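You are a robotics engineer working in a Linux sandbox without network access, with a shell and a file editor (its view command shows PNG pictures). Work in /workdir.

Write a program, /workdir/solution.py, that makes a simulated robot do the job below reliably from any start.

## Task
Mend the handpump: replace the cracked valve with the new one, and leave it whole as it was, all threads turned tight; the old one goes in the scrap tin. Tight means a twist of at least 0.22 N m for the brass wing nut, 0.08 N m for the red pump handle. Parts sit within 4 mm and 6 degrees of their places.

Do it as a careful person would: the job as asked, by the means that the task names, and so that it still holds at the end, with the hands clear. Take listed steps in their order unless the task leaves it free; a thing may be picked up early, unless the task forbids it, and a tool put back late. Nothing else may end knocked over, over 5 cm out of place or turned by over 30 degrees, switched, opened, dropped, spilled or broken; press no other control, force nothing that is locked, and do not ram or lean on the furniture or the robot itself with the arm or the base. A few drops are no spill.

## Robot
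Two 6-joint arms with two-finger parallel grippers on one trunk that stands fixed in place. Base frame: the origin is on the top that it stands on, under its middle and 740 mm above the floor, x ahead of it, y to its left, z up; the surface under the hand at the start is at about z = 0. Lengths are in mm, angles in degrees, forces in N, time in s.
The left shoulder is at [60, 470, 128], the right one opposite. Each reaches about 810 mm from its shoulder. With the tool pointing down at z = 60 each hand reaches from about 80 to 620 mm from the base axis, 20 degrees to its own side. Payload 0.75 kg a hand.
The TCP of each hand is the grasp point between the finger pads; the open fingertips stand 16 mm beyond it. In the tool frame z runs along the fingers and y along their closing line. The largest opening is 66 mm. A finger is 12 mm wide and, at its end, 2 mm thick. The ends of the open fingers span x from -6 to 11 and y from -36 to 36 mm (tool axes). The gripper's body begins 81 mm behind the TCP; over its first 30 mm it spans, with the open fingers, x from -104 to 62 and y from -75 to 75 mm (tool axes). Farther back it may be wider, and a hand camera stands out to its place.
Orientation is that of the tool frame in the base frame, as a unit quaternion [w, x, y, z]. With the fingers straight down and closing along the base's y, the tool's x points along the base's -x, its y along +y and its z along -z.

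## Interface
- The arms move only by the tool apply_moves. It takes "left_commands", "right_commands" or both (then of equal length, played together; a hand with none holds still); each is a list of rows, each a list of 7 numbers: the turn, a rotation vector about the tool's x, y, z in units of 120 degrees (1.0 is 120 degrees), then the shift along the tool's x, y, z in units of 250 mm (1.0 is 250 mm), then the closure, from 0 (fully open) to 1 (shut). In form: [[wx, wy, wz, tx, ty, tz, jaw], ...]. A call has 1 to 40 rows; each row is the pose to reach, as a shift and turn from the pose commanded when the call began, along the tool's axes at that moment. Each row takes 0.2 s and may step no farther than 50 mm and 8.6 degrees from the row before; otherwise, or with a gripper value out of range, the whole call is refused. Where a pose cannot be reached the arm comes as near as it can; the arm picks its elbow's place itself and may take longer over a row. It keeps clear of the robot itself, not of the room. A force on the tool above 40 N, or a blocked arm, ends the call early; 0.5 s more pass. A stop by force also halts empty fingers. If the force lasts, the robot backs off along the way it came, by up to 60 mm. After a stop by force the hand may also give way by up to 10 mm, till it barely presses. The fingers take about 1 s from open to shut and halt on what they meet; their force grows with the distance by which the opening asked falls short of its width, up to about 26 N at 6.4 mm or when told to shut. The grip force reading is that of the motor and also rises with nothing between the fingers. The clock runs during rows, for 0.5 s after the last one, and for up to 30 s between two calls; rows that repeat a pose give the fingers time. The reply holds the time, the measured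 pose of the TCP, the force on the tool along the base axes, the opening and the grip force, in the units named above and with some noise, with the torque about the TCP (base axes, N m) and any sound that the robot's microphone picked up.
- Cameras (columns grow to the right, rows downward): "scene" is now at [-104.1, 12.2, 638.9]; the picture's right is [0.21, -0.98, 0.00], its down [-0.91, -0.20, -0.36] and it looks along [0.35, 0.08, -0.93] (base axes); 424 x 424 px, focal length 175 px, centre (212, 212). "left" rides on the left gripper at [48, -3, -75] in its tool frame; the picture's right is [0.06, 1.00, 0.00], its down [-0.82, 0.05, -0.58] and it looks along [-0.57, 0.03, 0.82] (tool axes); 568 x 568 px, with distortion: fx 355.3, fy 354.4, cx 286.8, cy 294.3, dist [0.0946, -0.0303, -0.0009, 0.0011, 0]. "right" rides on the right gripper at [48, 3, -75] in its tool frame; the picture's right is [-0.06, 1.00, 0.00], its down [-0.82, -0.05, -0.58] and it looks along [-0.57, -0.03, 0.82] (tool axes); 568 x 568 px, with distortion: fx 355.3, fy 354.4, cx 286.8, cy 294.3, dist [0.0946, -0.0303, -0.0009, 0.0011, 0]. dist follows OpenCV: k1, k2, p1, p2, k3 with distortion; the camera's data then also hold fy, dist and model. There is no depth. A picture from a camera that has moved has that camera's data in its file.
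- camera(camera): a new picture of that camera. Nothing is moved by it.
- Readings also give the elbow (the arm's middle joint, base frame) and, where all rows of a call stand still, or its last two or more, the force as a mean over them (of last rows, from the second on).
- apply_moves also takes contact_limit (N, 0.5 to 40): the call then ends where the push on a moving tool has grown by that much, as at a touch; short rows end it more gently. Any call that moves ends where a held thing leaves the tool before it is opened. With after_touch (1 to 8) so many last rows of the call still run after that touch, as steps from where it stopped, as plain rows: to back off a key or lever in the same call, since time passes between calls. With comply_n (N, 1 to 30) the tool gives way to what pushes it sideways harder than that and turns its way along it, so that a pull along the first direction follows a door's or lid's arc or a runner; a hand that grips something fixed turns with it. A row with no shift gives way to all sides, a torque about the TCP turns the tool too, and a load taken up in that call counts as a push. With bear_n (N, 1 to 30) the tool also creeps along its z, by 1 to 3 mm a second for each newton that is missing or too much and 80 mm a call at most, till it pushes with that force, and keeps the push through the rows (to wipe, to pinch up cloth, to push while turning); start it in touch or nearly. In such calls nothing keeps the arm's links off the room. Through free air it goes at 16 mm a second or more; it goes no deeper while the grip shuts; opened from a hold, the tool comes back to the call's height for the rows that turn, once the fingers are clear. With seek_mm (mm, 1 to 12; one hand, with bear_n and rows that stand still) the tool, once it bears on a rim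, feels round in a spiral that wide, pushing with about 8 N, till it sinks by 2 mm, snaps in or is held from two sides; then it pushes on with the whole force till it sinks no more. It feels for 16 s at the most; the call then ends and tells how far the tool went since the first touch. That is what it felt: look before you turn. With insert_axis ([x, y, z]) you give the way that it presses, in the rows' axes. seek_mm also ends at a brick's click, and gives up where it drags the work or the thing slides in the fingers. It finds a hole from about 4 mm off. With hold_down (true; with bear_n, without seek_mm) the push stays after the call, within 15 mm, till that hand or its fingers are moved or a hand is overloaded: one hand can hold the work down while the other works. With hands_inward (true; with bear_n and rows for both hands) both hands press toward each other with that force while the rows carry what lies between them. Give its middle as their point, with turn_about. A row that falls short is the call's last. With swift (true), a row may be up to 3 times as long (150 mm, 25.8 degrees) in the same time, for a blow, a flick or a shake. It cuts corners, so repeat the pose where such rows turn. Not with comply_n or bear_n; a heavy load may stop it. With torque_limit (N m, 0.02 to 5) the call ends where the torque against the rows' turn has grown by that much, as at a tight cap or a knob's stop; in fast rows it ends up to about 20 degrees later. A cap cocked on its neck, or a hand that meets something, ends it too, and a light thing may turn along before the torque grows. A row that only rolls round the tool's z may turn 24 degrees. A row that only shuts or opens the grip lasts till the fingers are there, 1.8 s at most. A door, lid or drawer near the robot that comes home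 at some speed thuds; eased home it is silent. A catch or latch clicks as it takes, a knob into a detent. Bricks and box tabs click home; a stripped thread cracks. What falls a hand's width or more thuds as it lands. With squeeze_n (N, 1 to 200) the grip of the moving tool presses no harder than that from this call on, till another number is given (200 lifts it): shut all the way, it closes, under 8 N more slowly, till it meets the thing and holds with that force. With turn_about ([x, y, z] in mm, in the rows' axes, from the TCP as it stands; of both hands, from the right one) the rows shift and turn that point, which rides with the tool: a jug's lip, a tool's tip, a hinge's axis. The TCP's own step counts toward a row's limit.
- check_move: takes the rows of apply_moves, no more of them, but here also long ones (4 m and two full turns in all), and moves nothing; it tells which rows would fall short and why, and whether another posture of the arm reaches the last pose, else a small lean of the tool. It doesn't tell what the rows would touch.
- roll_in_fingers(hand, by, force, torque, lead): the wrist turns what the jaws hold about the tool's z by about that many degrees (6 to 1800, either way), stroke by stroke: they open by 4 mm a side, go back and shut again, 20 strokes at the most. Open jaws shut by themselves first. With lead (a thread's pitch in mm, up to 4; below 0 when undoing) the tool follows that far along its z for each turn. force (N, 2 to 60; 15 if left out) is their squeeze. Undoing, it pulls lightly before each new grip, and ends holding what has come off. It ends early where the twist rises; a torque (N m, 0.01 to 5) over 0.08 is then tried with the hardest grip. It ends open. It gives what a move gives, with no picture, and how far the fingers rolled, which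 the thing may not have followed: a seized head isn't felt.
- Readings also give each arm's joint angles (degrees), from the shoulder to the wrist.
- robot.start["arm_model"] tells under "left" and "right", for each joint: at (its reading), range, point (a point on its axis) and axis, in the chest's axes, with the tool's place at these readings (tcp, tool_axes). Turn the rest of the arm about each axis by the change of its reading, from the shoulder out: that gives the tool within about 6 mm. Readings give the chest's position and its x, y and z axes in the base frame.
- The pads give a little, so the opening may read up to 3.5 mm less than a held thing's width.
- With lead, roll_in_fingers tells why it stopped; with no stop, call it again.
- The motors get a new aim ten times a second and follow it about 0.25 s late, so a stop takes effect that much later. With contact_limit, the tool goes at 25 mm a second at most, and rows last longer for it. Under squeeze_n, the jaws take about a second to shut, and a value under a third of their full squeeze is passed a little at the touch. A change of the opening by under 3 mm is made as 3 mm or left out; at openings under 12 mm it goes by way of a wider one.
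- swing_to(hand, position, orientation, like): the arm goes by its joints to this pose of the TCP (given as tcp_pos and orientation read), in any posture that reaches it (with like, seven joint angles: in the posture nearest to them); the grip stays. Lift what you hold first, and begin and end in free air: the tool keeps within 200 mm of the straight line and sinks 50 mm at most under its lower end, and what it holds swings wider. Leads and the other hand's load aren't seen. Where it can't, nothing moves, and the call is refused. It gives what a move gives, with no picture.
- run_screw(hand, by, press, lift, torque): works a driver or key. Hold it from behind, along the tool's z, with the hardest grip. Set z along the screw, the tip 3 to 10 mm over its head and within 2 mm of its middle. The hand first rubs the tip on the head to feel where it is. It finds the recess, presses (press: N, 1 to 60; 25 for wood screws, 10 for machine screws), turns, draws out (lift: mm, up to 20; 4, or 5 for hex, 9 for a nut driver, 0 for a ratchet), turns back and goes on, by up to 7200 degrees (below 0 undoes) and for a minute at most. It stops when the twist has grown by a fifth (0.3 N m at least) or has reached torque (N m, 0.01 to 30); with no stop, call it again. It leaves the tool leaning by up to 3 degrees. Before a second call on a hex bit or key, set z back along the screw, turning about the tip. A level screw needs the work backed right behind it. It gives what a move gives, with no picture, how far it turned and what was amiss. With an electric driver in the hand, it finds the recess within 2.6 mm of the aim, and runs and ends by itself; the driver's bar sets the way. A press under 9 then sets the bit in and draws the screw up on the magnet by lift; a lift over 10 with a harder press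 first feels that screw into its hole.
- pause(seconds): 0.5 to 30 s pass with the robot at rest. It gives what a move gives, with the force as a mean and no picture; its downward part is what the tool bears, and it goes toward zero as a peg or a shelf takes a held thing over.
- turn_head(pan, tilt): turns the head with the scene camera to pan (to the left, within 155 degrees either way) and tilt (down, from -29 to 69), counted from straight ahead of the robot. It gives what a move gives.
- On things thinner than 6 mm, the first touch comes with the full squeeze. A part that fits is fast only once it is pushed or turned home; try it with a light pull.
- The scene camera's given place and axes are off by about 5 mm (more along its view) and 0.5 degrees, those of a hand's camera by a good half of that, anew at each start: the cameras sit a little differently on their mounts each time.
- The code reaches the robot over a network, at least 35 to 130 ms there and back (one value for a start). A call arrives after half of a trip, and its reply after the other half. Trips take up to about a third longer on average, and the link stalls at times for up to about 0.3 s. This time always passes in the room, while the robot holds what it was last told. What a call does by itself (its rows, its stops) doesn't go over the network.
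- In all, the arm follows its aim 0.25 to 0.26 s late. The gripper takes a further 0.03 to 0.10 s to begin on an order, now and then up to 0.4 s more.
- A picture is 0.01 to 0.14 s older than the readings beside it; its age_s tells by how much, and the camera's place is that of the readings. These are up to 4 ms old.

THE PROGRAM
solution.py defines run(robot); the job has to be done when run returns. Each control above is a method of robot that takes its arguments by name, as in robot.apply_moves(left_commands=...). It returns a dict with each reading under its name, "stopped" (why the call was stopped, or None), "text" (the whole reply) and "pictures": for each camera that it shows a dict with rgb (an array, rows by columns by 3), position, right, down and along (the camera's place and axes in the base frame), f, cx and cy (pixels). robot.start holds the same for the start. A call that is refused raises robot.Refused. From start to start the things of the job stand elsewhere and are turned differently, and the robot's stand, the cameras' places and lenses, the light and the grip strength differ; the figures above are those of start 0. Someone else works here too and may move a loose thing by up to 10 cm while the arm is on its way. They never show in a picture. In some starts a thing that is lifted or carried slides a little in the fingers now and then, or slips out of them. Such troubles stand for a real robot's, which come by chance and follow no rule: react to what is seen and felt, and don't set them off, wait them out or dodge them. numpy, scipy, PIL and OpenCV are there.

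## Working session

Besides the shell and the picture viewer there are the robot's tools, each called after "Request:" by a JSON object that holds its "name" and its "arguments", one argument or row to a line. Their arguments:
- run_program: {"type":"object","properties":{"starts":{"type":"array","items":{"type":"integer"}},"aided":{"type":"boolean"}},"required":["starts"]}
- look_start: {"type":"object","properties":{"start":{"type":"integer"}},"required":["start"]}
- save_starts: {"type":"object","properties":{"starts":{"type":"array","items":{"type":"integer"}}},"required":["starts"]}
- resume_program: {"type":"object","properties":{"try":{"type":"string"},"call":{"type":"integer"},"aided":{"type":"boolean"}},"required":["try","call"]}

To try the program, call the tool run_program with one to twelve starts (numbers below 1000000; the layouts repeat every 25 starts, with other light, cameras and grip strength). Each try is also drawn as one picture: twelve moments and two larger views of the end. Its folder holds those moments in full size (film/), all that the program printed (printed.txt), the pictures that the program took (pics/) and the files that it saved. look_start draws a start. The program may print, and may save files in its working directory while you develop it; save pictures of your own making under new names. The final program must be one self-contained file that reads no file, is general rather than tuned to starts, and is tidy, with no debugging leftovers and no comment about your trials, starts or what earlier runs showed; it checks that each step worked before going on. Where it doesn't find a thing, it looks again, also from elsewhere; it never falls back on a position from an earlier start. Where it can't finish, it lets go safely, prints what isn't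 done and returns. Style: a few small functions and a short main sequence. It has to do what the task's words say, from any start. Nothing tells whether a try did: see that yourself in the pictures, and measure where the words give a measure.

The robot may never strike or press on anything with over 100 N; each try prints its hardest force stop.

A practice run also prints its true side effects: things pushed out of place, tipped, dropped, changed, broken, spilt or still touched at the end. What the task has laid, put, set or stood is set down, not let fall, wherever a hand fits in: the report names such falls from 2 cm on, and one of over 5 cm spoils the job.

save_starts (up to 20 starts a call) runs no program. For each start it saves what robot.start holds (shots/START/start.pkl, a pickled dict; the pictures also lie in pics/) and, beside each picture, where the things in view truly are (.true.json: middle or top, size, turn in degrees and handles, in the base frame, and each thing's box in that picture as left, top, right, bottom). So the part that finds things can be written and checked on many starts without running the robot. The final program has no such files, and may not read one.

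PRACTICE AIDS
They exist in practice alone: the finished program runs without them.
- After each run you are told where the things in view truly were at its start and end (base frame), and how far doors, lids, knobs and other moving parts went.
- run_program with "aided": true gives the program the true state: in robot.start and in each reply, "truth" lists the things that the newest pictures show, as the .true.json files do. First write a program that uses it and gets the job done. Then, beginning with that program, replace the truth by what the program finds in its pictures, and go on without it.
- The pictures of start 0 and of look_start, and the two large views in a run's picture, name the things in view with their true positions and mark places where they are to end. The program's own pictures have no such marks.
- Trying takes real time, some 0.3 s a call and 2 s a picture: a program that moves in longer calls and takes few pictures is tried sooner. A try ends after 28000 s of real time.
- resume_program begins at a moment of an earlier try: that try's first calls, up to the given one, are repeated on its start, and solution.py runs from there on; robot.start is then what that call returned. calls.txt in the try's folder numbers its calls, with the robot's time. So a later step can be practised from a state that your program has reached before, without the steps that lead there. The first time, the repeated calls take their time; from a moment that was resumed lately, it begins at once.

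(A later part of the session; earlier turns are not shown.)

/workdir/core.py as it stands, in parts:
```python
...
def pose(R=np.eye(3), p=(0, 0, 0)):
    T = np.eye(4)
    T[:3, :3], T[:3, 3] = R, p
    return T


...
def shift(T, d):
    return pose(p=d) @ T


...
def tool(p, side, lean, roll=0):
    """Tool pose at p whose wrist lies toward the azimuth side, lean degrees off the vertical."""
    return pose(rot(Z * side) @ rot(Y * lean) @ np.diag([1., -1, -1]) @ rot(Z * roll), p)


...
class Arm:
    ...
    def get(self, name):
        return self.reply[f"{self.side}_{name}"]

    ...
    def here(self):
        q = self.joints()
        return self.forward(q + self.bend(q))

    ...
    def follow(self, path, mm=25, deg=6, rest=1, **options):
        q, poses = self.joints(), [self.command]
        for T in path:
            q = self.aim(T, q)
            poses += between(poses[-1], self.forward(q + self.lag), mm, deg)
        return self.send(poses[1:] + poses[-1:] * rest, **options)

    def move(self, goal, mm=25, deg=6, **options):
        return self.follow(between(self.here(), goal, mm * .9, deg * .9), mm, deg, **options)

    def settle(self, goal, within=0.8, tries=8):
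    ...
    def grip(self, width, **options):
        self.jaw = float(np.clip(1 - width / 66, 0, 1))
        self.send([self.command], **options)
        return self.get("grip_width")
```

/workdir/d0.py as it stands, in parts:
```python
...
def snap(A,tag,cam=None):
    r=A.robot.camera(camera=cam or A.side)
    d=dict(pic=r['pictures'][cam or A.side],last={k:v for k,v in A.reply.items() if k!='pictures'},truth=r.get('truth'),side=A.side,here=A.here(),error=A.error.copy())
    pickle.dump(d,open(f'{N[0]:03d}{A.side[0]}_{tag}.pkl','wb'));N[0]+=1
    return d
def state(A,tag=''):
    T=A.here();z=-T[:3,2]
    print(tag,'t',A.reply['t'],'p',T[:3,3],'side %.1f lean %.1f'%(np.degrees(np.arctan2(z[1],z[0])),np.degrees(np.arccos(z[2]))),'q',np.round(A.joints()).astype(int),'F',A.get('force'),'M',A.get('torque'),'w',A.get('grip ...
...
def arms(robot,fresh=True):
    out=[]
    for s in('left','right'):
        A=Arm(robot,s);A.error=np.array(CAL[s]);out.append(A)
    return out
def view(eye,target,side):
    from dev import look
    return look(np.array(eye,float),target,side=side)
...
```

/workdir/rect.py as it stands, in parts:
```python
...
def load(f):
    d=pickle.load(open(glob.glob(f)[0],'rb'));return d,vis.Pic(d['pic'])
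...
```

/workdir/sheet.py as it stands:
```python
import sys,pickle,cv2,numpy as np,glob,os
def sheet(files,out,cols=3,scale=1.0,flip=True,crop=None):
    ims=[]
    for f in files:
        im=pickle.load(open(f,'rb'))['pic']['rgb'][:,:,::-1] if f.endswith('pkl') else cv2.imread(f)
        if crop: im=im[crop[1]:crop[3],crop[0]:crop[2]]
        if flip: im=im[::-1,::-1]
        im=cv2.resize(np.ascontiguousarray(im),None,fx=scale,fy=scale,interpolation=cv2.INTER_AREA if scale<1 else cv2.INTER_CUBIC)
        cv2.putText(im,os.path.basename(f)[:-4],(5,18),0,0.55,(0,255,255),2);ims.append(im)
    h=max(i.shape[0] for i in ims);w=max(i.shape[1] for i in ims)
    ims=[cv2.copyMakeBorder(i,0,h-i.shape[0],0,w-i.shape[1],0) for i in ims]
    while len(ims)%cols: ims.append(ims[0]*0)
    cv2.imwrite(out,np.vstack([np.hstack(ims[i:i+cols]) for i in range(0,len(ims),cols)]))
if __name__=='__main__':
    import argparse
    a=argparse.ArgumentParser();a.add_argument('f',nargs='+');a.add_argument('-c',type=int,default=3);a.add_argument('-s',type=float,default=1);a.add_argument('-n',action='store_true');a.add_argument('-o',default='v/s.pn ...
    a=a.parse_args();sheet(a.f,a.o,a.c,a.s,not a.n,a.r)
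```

View /workdir/v/s.png

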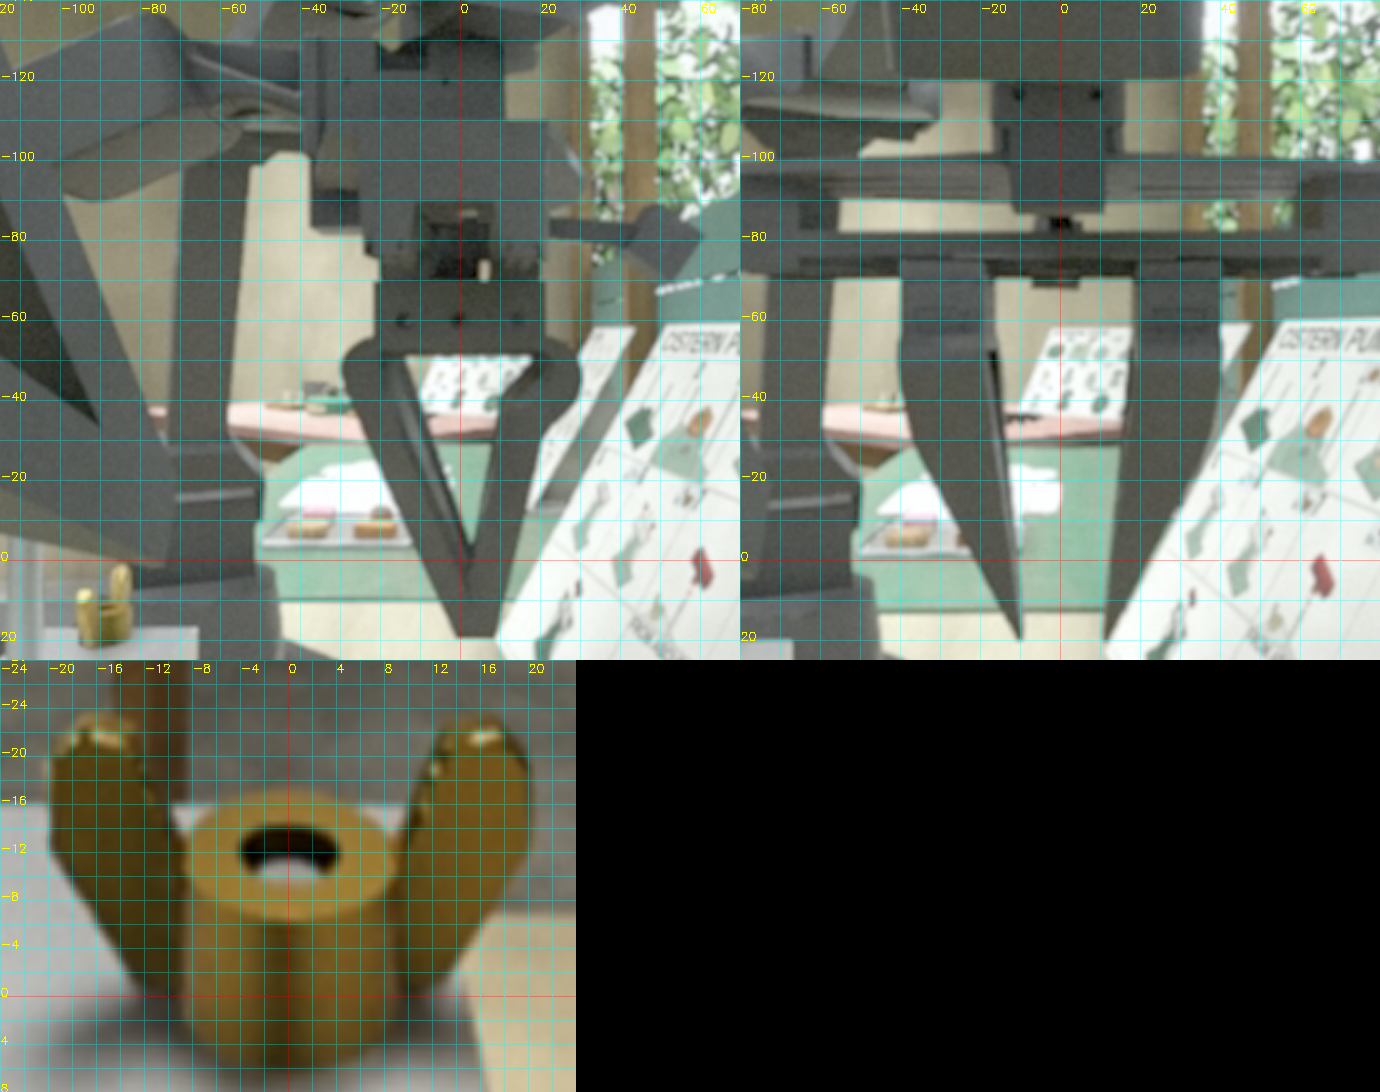

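```bash
cd /workdir
cat >> d0.py <<'EOF'
def at(point,side,lean,c): return tool(point,side,lean)@pose(p=-np.array(c,float))
def nutpose(base,psi,kind,lean=45):
    return at(base+Z*(9 if kind=='hub' else 15.5),psi,lean,(3.5,0,11) if kind=='hub' else (3,0,8))
def nut_truth(A,y):
    c=[t for t in A.reply['truth'] if 'nut' in t['name']]
    return min(c,key=lambda t:abs(t['centre'][1]-y)) if c else None
EOF
cat > solution.py <<'EOF'
import sys
sys.path.insert(0,'/workdir')
from d0 import *
def run(robot):
    L,R=arms(robot)
    L.move(tool([200,200,300],90,0))
    R.move(tool([250,-300,280],-90,0))
    R.move(view((270,-120,230),(130,120,170),'right'));state(R);snap(R,'a')
    base=np.array([130,140,147.])
    L.grip(58)
    L.move(shift(nutpose(base,0,'tip'),[30,20,40]));snap(L,'pre')
    for k in range(8):
        kind='hub' if k%2 else 'tip'
        G=nutpose(base,0,kind)
        L.move(shift(G,Z*7));L.settle(shift(G,Z*7),1.5,3);L.move(G);n=L.settle(G,1.2,5)
        if k<2: snap(L,'open');snap(R,'open')
        L.grip(0);state(L,f'{k} {kind} {n}');print('    ',nut_truth(L,140))
        if k<2: snap(L,'shut')
        steps=(3,6,9,15,30,60,90) if k==0 else (90,)
        a=0
        for b in steps:
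            L.follow([nutpose(base,p,kind) for p in np.linspace(a,b,int(np.ceil((b-a)/5))+1)[1:]],rest=2);a=b
            state(L,f'   {b}');print('    ',nut_truth(L,140))
        if k<2: snap(L,'end');snap(R,'end')
        L.grip(58)
        t=nut_truth(L,140);base[2]=t['foot_top_z'][0];print('   free',t)
        L.follow([shift(nutpose(base,p,kind),Z*7) for p in np.linspace(90,0,16)],deg=7)
EOF
```

```text
(no output)
```

Request:
{"name": "run_program", "arguments": {
  "starts": [0],
  "aided": true
}}

```text
start 0: the program ran to its end; ended at 170 s after 101 calls; force stops 0; side effects: none; picture: runs/014_start0/film.png
truly, at the start (base frame, mm): new valve middle [65.0, 251.0, 11.0], turned -73.0 degrees; pump barrel middle [105.0, 80.0, 85.0], turned -90.0 degrees; pump head plate middle [130.0, 80.0, 141.0], turned -90.0 degrees; brass wing nut middle [130.0, 140.0, 158.0], turned -90.0 degrees; brass wing nut middle [130.0, 20.0, 158.0], turned -90.0 degrees; red pump handle middle [130.0, 80.0, 215.0], turned -90.0 degrees; cis scrap top [20.0, -144.0, 4.0], turned -77.0 degrees; leaflet middle [411.0, 381.0, 133.0], turned -81.0 degrees; press ring middle [280.0, -160.0, 18.0], turned -98.0 degrees
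truly, at the end (base frame, mm): new valve middle [65.0, 251.0, 11.0], turned -73.0 degrees; pump barrel middle [105.0, 80.0, 85.0], turned -90.0 degrees; pump piston middle [130.0, 80.0, 130.0], turned -90.0 degrees; pump head plate middle [130.0, 79.0, 141.0], turned -89.0 degrees; brass wing nut middle [130.0, 140.0, 161.0], turned -114.0 degrees; brass wing nut middle [130.0, 20.0, 158.0], turned -90.0 degrees; red pump handle middle [130.0, 80.0, 215.0], turned -90.0 degrees; cis scrap top [20.0, -144.0, 4.0], turned -77.0 degrees; press ring middle [280.0, -160.0, 18.0], turned -98.0 degrees; scrap tin middle [20.0, -144.0, 15.0], turned -77.0 degrees; leaflet middle [411.0, 381.0, 133.0], turned -81.0 degrees
   {'name': 'brass wing nut', 'centre': [130.0, 140.0, 160.0], 'size': [40.0, 18.0, 23.0], 'yaw': -68.0, 'tilt': 0, 'foot_top_z': [148.0, 171.0]}
   free {'name': 'brass wing nut', 'centre': [130.0, 140.0, 160.0], 'size': [40.0, 18.0, 23.0], 'yaw': -68.0, 'tilt': 0, 'foot_top_z': [148.0, 171.0]}
5 hub 1 t 122.7 p [136.58 139.5  166.4 ] side 0.4 lean 44.7 q [  57   10  100   36   97 -125] F [1.9, -2.3, 1.8] M [0.09, -0.02, -0.04] w 15.7 26.2
     {'name': 'brass wing nut', 'centre': [130.0, 140.0, 160.0], 'size': [40.0, 18.0, 23.0], 'yaw': -24.0, 'tilt': 0, 'foot_top_z': [148.0, 171.0]}
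   90 t 127.3 p [130.   145.18 166.85] side 90.1 lean 45.0 q [ 69 -27 140  31  28 -42] F [0.4, -3.8, 1.6] M [-0.06, 0.23, -0.09] w 15.7 25.6
     {'name': 'brass wing nut', 'centre': [130.0, 140.0, 160.0], 'size': [40.0, 18.0, 23.0], 'yaw': 66.0, 'tilt': 0, 'foot_top_z': [149.0, 172.0]}
   free {'name': 'brass wing nut', 'centre': [130.0, 140.0, 160.0], 'size': [40.0, 18.0, 23.0], 'yaw': 66.0, 'tilt': 0, 'foot_top_z': [149.0, 172.0]}
6 tip 1 t 138.4 p [133.75 139.53 172.04] side 0.1 lean 45.0 q [  57   10  100   36   97 -125] F [1.9, -0.2, 3.7] M [0.04, -0.05, 0.03] w 15.7 25.5
     {'name': 'brass wing nut', 'centre': [130.0, 140.0, 160.0], 'size': [40.0, 18.0, 23.0], 'yaw': 24.0, 'tilt': 0, 'foot_top_z': [148.0, 171.0]}
   90 t 143.0 p [130.04 142.42 172.18] side 90.3 lean 44.9 q [ 70 -27 138  30  29 -40] F [1.7, -3.0, 4.5] M [0.02, 0.12, -0.02] w 15.7 25.5
     {'name': 'brass wing nut', 'centre': [130.0, 140.0, 160.0], 'size': [40.0, 18.0, 23.0], 'yaw': 113.0, 'tilt': 0, 'foot_top_z': [149.0, 172.0]}
   free {'name': 'brass wing nut', 'centre': [130.0, 140.0, 160.0], 'size': [40.0, 18.0, 23.0], 'yaw': 113.0, 'tilt': 0, 'foot_top_z': [149.0, 172.0]}
7 hub 4 t 159.8 p [136.07 139.31 167.2 ] side 0.2 lean 44.8 q [  57   10  100   36   97 -125] F [0.2, -3.4, -0.2] M [0.12, 0.02, 0.01] w 15.7 26.3
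     {'name': 'brass wing nut', 'centre': [130.0, 140.0, 160.0], 'size': [40.0, 18.0, 23.0], 'yaw': 156.0, 'tilt': 0, 'foot_top_z': [149.0, 172.0]}
   90 t 164.4 p [130.   144.87 167.88] side 89.5 lean 44.7 q [ 69 -26 139  32  29 -42] F [0.7, -4.3, 0.8] M [0.06, 0.21, -0.03] w 15.7 26.6
     {'name': 'brass wing nut', 'centre': [130.0, 140.0, 161.0], 'size': [40.0, 18.0, 23.0], 'yaw': -114.0, 'tilt': 0, 'foot_top_z': [149.0, 172.0]}
   free {'name': 'brass wing nut', 'centre': [130.0, 140.0, 161.0], 'size': [40.0, 18.0, 23.0], 'yaw': -114.0, 'tilt': 0, 'foot_top_z': [149.0, 172.0]}
```

```bash
cd /workdir; d=$(ls -d runs/* | tail -1); sed -e "s/'name': 'brass wing nut', //" -e "s/'size[^]]*], //" -e "s/, 'box.*//" $d/printed.txt | cut -c1-170 | head -42; python3 sheet.py $d/00[2-9]*.pkl $d/010*.pkl -c 3 -s 0.8
```

```text
 t 12.1 p [229.1  -48.92 199.48] side -59.8 lean 41.3 q [ 52   6  97  45  63 -87] F [-1.1, -2.3, -0.1] M [-0.03, 0.0, 0.03] w 66.1 0.0
0 tip 0 t 23.1 p [133.77 139.52 169.43] side 0.7 lean 45.1 q [  57   10  100   36   97 -125] F [0.6, -0.2, 1.3] M [0.03, -0.01, 0.22] w 38.8 25.7
     {'centre': [130.0, 140.0, 158.0], 'yaw': -90.0, 'tilt': 0, 'foot_top_z': [147.0, 170.0]}
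   3 t 24.5 p [133.23 139.51 169.39] side 2.9 lean 45.2 q [  56    9  102   37   95 -124] F [3.5, -0.3, 6.0] M [0.06, -0.02, -0.29] w 38.8 26.4
     {'centre': [130.0, 140.0, 158.0], 'yaw': -90.0, 'tilt': 0, 'foot_top_z': [147.0, 170.0]}
   6 t 25.8 p [132.99 139.61 169.25] side 5.3 lean 45.4 q [  56    8  103   38   94 -123] F [3.3, -0.9, 6.7] M [-0.08, -0.05, -0.34] w 38.8 26.1
     {'centre': [130.0, 140.0, 158.0], 'yaw': -88.0, 'tilt': 0, 'foot_top_z': [147.0, 170.0]}
   9 t 27.0 p [132.87 139.8  169.25] side 8.7 lean 45.2 q [  55    7  105   39   92 -121] F [3.2, -0.4, 5.4] M [-0.1, -0.03, -0.36] w 38.8 26.0
     {'centre': [130.0, 140.0, 158.0], 'yaw': -86.0, 'tilt': 0, 'foot_top_z': [147.0, 170.0]}
   15 t 28.4 p [132.72 140.   169.01] side 14.9 lean 45.5 q [  54    5  108   41   88 -118] F [3.6, -1.1, 6.1] M [0.11, 0.0, -0.27] w 38.8 25.6
     {'centre': [130.0, 140.0, 158.0], 'yaw': -80.0, 'tilt': 0, 'foot_top_z': [147.0, 170.0]}
   30 t 30.1 p [132.41 140.53 168.83] side 29.8 lean 45.3 q [  53   -2  116   45   78 -110] F [3.5, 0.2, 3.8] M [0.07, -0.04, -0.12] w 38.8 25.9
     {'centre': [130.0, 140.0, 159.0], 'yaw': -65.0, 'tilt': 0, 'foot_top_z': [147.0, 170.0]}
   60 t 32.3 p [131.59 141.32 169.29] side 59.9 lean 45.4 q [ 55 -16 130  51  56 -89] F [0.0, -2.5, 3.1] M [0.04, -0.02, -0.07] w 38.8 25.1
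     {'centre': [130.0, 140.0, 159.0], 'yaw': -34.0, 'tilt': 0, 'foot_top_z': [147.0, 170.0]}
   90 t 34.6 p [130.07 141.71 169.05] side 90.3 lean 45.2 q [ 70 -26 139  31  28 -40] F [1.1, -6.7, 3.3] M [-0.04, 0.13, -0.03] w 38.8 25.7
     {'centre': [130.0, 140.0, 159.0], 'yaw': -4.0, 'tilt': 0, 'foot_top_z': [147.0, 170.0]}
   free {'centre': [130.0, 140.0, 159.0], 'yaw': -4.0, 'tilt': 0, 'foot_top_z': [147.0, 170.0]}
1 hub 1 t 46.5 p [135.17 139.4  165.17] side -0.2 lean 45.0 q [  57   11  100   36   97 -126] F [0.8, -1.3, 2.1] M [0.08, -0.08, 0.06] w 16.8 26.1
     {'centre': [130.0, 140.0, 159.0], 'yaw': -4.0, 'tilt': 0, 'foot_top_z': [147.0, 170.0]}
   90 t 51.4 p [130.21 143.78 165.42] side 90.0 lean 44.9 q [ 69 -26 140  32  28 -42] F [0.7, -5.9, 2.0] M [-0.01, 0.22, -0.07] w 16.8 26.3
     {'centre': [130.0, 140.0, 159.0], 'yaw': 84.0, 'tilt': 0, 'foot_top_z': [147.0, 171.0]}
   free {'centre': [130.0, 140.0, 159.0], 'yaw': 84.0, 'tilt': 0, 'foot_top_z': [148.0, 171.0]}
2 tip 3 t 66.9 p [132.95 139.62 169.61] side -0.2 lean 45.1 q [  57   10  100   36   97 -125] F [0.0, -1.2, 1.3] M [-0.05, -0.07, -0.03] w 38.8 25.4
     {'centre': [130.0, 140.0, 159.0], 'yaw': 84.0, 'tilt': 0, 'foot_top_z': [148.0, 171.0]}
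   90 t 71.6 p [130.07 141.79 169.98] side 89.5 lean 44.6 q [ 69 -26 138  31  29 -41] F [1.0, -10.7, 0.7] M [-0.06, 0.24, -0.05] w 38.8 25.9
     {'centre': [130.0, 140.0, 159.0], 'yaw': 174.0, 'tilt': 0, 'foot_top_z': [148.0, 171.0]}
   free {'centre': [130.0, 140.0, 159.0], 'yaw': 174.0, 'tilt': 0, 'foot_top_z': [148.0, 171.0]}
3 hub 4 t 88.5 p [134.27 139.41 166.69] side -0.1 lean 45.1 q [  57   11  100   36   97 -125] F [0.6, -1.7, -0.5] M [0.05, -0.01, -0.01] w 16.8 26.0
     {'centre': [130.0, 140.0, 159.0], 'yaw': 174.0, 'tilt': 0, 'foot_top_z': [148.0, 171.0]}
   90 t 93.1 p [130.1  145.08 167.16] side 89.9 lean 44.9 q [ 69 -27 139  31  28 -41] F [2.0, -5.5, 0.6] M [0.1, 0.16, 0.04] w 16.1 26.1
     {'centre': [130.0, 140.0, 160.0], 'yaw': -109.0, 'tilt': 0, 'foot_top_z': [148.0, 171.0]}
   free {'centre': [130.0, 140.0, 160.0], 'yaw': -109.0, 'tilt': 0, 'foot_top_z': [148.0, 171.0]}
4 tip 1 t 104.4 p [132.24 138.83 171.04] side 0.2 lean 45.0 q [  57   10  100   36   97 -125] F [-0.8, -1.0, -0.3] M [-0.01, -0.05, 0.06] w 36.8 25.8
     {'centre': [130.0, 140.0, 160.0], 'yaw': -111.0, 'tilt': 0, 'foot_top_z': [148.0, 171.0]}
   90 t 109.1 p [129.75 139.92 171.27] side 90.1 lean 45.1 q [ 70 -26 138  30  28 -40] F [3.3, -11.5, -0.7] M [-0.1, 0.13, -0.05] w 15.7 26.0
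     {'centre': [130.0, 140.0, 160.0], 'yaw': -68.0, 'tilt': 0, 'foot_top_z': [148.0, 171.0]}
   free {'centre': [130.0, 140.0, 160.0], 'yaw': -68.0, 'tilt': 0, 'foot_top_z': [148.0, 171.0]}
5 hub 1 t 122.7 p [136.58 139.5  166.4 ] side 0.4 lean 44.7 q [  57   10  100   36   97 -125] F [1.9, -2.3, 1.8] M [0.09, -0.02, -0.04] w 15.7 26.2
     {'centre': [130.0, 140.0, 160.0], 'yaw': -24.0, 'tilt': 0, 'foot_top_z': [148.0, 171.0]}
   90 t 127.3 p [130.   145.18 166.85] side 90.1 lean 45.0 q [ 69 -27 140  31  28 -42] F [0.4, -3.8, 1.6] M [-0.06, 0.23, -0.09] w 15.7 25.6
     {'centre': [130.0, 140.0, 160.0], 'yaw': 66.0, 'tilt': 0, 'foot_top_z': [149.0, 172.0]}
```

View /workdir/v/s.png

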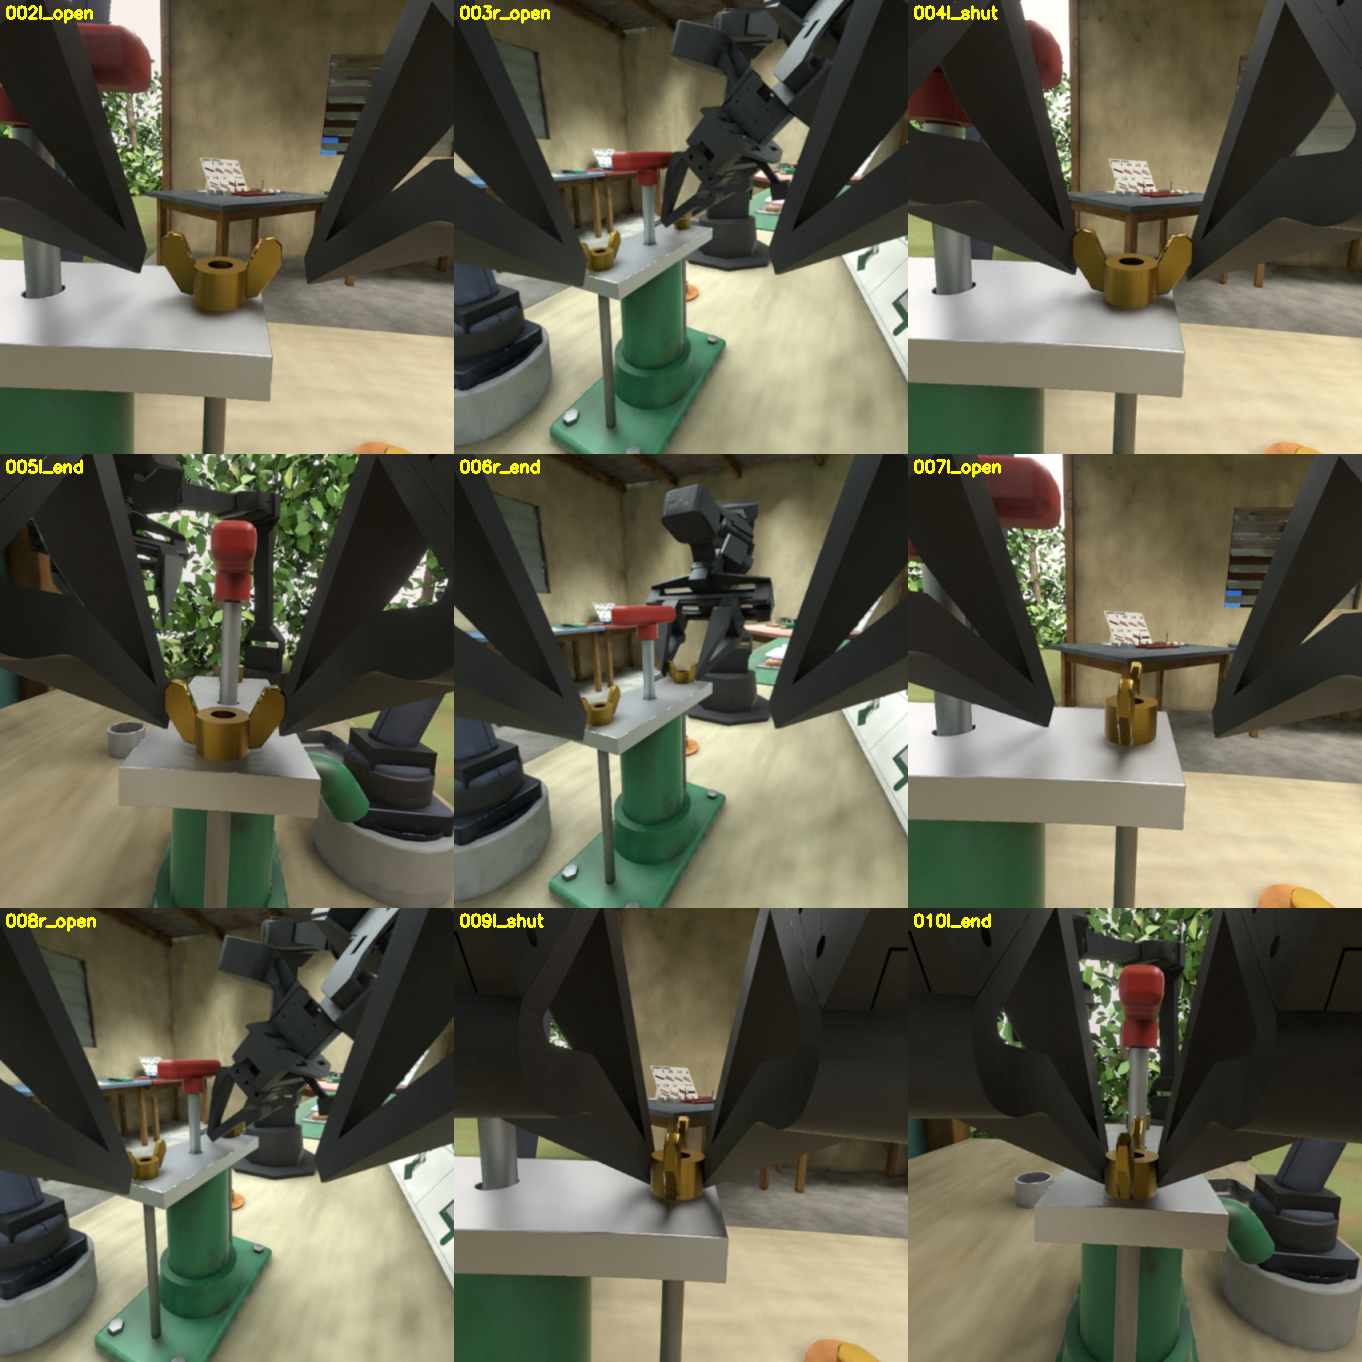

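```bash
cd /workdir
cat >> d0.py <<'EOF'
def resume(robot,s=0):
    if 'arm_model' not in robot.start: robot.start['arm_model']=pickle.load(open(f'/workdir/shots/{s}/start.pkl','rb'))['arm_model']
    return arms(robot)
def nt(A,y):
    t=nut_truth(A,y);return (t['centre'],t['yaw'],t['tilt'],t['foot_top_z']) if t else None
def arc(base,a,b,kind,dz=0,up=0):
    n=int(np.ceil(abs(b-a)/6));return [shift(nutpose(base,a+(b-a)*i/n,kind),Z*(up+dz*i/n)) for i in range(1,n+1)]
EOF
cat > solution.py <<'EOF'
import sys,time
sys.path.insert(0,'/workdir')
from d0 import *
def run(robot):
    print(list(robot.start))
    L,R=resume(robot);t0=time.time()
    base=np.array([130,140,149.]);psi=0
    L.grip(58);snap(L,'a','right');L.grip(58)
    for k in range(26):
        t=nut_truth(L,140);base[2]=t['foot_top_z'][0]
        p0=(t['yaw']+15)%90-15; kind='hub' if round((t['yaw']-p0)/90)%2==0 else 'tip'
        G=nutpose(base,p0,kind)
        if abs(psi-p0)>.1: L.follow(arc(base,psi,p0,kind,up=7),deg=7)
        L.move(G);n=L.settle(G,1.2,4)
        w=L.grip(0);psi=min(p0+90,90)
        if p0>30: psi=90
        z0=L.here()[2,3]
        L.follow(arc(base,p0,psi,kind,.3),deg=7)
        z1=L.here()[2,3];f1=L.get('force')
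        L.follow([shift(nutpose(base,psi,kind),Z*6)],mm=3)
        z2=L.here()[2,3]
        print(k,kind,round(p0),n,w,L.get('grip_width'),np.array([z0,z1,z2]),f1,L.get('force'),nt(L,140),[v for k,v in L.reply.items() if 'sound' in k])
        if nut_truth(L,140)['foot_top_z'][0]>base[2]+2.5: break
        L.follow([nutpose(base,psi,kind)]);L.grip(58)
    print(time.time()-t0)
    snap(L,'off');snap(L,'off','right')
    L.follow([shift(nutpose(base,psi,kind),Z*20)],mm=5);snap(L,'off');snap(L,'off','right');state(L);print(nt(L,140))
EOF
```

```text
(no output)
```

Request:
{"name": "resume_program", "arguments": {
  "try": "runs/014_start0",
  "call": 101,
  "aided": true
}}

```text
start 0: the program ran to its end; ended at 552 s after 198 calls; force stops 0; side effects: none; picture: runs/015_start0/film.png
truly, at the start (base frame, mm): new valve middle [65.0, 251.0, 11.0], turned -73.0 degrees; pump barrel middle [105.0, 80.0, 85.0], turned -90.0 degrees; pump head plate middle [130.0, 80.0, 141.0], turned -90.0 degrees; brass wing nut middle [130.0, 140.0, 158.0], turned -90.0 degrees; brass wing nut middle [130.0, 20.0, 158.0], turned -90.0 degrees; red pump handle middle [130.0, 80.0, 215.0], turned -90.0 degrees; cis scrap top [20.0, -144.0, 4.0], turned -77.0 degrees; leaflet middle [411.0, 381.0, 133.0], turned -81.0 degrees; press ring middle [280.0, -160.0, 18.0], turned -98.0 degrees
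truly, at the end (base frame, mm): new valve middle [65.0, 251.0, 11.0], turned -73.0 degrees; pump barrel middle [105.0, 80.0, 85.0], turned -90.0 degrees; pump piston middle [130.0, 80.0, 131.0], turned -84.0 degrees; pump head plate middle [129.0, 79.0, 141.0], turned -90.0 degrees; brass wing nut middle [50.0, 317.0, 9.0], turned -94.0 degrees; brass wing nut middle [130.0, 20.0, 158.0], turned -90.0 degrees; red pump handle middle [130.0, 79.0, 215.0], turned -84.0 degrees; cis scrap top [20.0, -144.0, 4.0], turned -77.0 degrees; press ring middle [280.0, -160.0, 18.0], turned -98.0 degrees; scrap tin middle [20.0, -144.0, 15.0], turned -77.0 degrees; leaflet middle [411.0, 381.0, 133.0], turned -81.0 degrees
([130.0, 140.0, 163.0], -93.0, 0, [152.0, 175.0]) []
9 tip -3 0 38.8 38.8 [174.68 174.77 174.76] [1.5, -0.6, 5.0] [2.9, -14.8, -4.8] ([130.0, 140.0, 163.0], -3.0, 0, [152.0, 175.0]) []
10 hub -3 0 16.8 16.8 [169.12 169.52 169.5 ] [2.2, 0.4, 3.5] [2.6, -14.7, -5.9] ([130.0, 140.0, 164.0], 87.0, 0, [152.0, 175.0]) []
11 tip -4 0 38.8 38.8 [174.65 175.02 175.11] [0.3, 2.5, 6.5] [2.9, -14.9, -5.3] ([130.0, 140.0, 164.0], 176.0, 0, [153.0, 176.0]) []
12 hub -4 0 16.8 16.8 [170.7  171.4  171.47] [2.3, -3.7, 3.1] [3.5, -16.7, -5.3] ([130.0, 140.0, 164.0], -94.0, 0, [153.0, 176.0]) []
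13 tip -4 0 38.8 38.8 [175.45 176.13 176.22] [2.6, -1.2, 3.6] [2.3, -13.4, -5.5] ([130.0, 140.0, 165.0], -4.0, 0, [153.0, 176.0]) []
14 hub -4 0 16.8 16.8 [172.02 172.51 172.5 ] [1.3, 0.3, 5.1] [2.1, -16.4, -4.6] ([130.0, 140.0, 165.0], 85.0, 0, [153.0, 176.0]) []
15 tip -5 0 38.8 38.8 [175.73 176.17 176.16] [1.1, 3.1, 6.6] [2.8, -12.0, -4.9] ([130.0, 140.0, 165.0], 175.0, 0, [154.0, 177.0]) []
16 hub -5 0 16.8 16.8 [172.8  173.24 173.23] [1.1, 2.6, 5.9] [2.4, -12.9, -1.1] ([130.0, 140.0, 165.0], -96.0, 0, [154.0, 177.0]) []
17 tip -6 0 38.8 38.8 [175.81 176.18 176.08] [0.2, -0.4, 3.9] [2.3, -8.5, -1.4] ([130.0, 140.0, 166.0], -6.0, 0, [154.0, 177.0]) []
18 hub -7 0 16.8 16.8 [171.33 171.76 171.95] [0.6, 1.4, 5.8] [1.7, -8.9, -3.2] ([130.0, 140.0, 166.0], 84.0, 0, [154.0, 177.0]) []
19 tip -6 0 38.8 38.8 [175.89 176.27 176.47] [1.4, -1.6, 3.0] [2.6, -9.9, -2.2] ([130.0, 141.0, 166.0], 173.0, 1, [154.0, 178.0]) []
20 hub -8 0 16.8 16.8 [171.71 171.99 172.08] [2.1, 5.1, 5.3] [1.8, -7.8, -2.6] ([130.0, 140.0, 166.0], -98.0, 0, [154.0, 177.0]) []
21 tip -8 3 38.8 38.8 [175.53 178.27 178.88] [1.8, -8.5, -0.7] [0.8, -0.3, -0.7] ([128.0, 144.0, 168.0], -8.0, 7, [155.0, 181.0]) []
22 tip 0 2 7.3 7.3 [168.52 168.3  168.28] [1.1, -2.3, 2.7] [2.9, -22.6, -13.0] ([130.0, 20.0, 158.0], -90.0, 0, [147.0, 170.0]) []
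23 tip 0 0 7.3 7.3 [169.11 169.29 169.26] [1.8, -3.7, 3.6] [5.0, -28.8, -15.2] ([130.0, 20.0, 158.0], -90.0, 0, [147.0, 170.0]) []
24 tip 0 0 7.3 7.3 [169.31 169.39 169.37] [1.4, -2.1, 4.6] [2.6, -25.1, -13.0] ([130.0, 20.0, 158.0], -90.0, 0, [147.0, 170.0]) []
25 tip 0 0 7.3 7.3 [169.31 169.11 169.08] [0.6, -2.8, 3.8] [3.9, -21.4, -11.0] ([130.0, 20.0, 158.0], -90.0, 0, [147.0, 170.0]) []
539.2036981582642
 t 552.1 p [127.97 147.24 176.57] side 89.2 lean 43.6 q [ 69 -27 138  28  32 -38] F [0.3, 0.0, -2.2] M [0.0, -0.02, 0.01] w 58.4 0.1
([130.0, 20.0, 158.0], -90.0, 0, [147.0, 170.0])
```

```bash
cd /workdir; d=$(ls -d runs/* | tail -1); echo $d; head -8 $d/printed.txt | cut -c1-400; tail -3 $d/calls.txt; python3 sheet.py $d/00[1-4]*.pkl -c 2 -s 1.2
```

```text
runs/015_start0
['stopped', 'text', 't', 'left_tcp_pos', 'left_orientation', 'left_force', 'left_torque', 'left_grip_width', 'left_gripper_force', 'left_joint angles', 'left_elbow', 'right_tcp_pos', 'right_orientation', 'right_force', 'right_torque', 'right_grip_width', 'right_gripper_force', 'right_joint angles', 'right_elbow', "left joints allow a turn about the tool's z of", 'chest position', 'chest axes', 'he
0 hub 66 1 17.1 16.8 [167.51 167.08 167.06] [0.4, 3.0, 2.3] [2.9, -14.4, -8.7] ([130.0, 140.0, 161.0], -90.0, 0, [149.0, 172.0]) []
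1 tip 0 1 38.8 38.8 [171.22 171.54 171.51] [1.7, -1.9, 3.9] [2.3, -15.3, -4.9] ([130.0, 140.0, 161.0], -1.0, 0, [150.0, 173.0]) []
2 hub -1 0 16.8 16.8 [167.87 168.45 168.43] [1.4, -3.2, 1.8] [3.1, -16.7, -7.0] ([130.0, 140.0, 161.0], 89.0, 0, [150.0, 173.0]) []
3 tip -1 0 38.8 38.8 [173.93 173.82 173.89] [0.7, -0.2, 6.5] [3.5, -14.3, 1.2] ([130.0, 140.0, 162.0], 179.0, 0, [150.0, 173.0]) []
4 hub -1 0 16.8 16.8 [168.37 168.54 168.54] [1.2, 1.5, 5.2] [2.2, -13.3, -6.4] ([130.0, 140.0, 162.0], -92.0, 0, [150.0, 173.0]) []
5 tip -2 0 38.8 38.8 [172.58 173.03 173.11] [0.9, 1.4, 6.5] [1.8, -12.9, 0.2] ([130.0, 140.0, 162.0], -2.0, 0, [151.0, 174.0]) []
6 hub -2 0 16.8 16.8 [169.05 169.19 169.17] [0.5, 2.2, 4.3] [3.0, -16.5, -8.2] ([130.0, 140.0, 163.0], 88.0, 0, [151.0, 174.0]) []
297 552.1 s apply_moves
298 552.2 s camera
299 552.4 s camera
```

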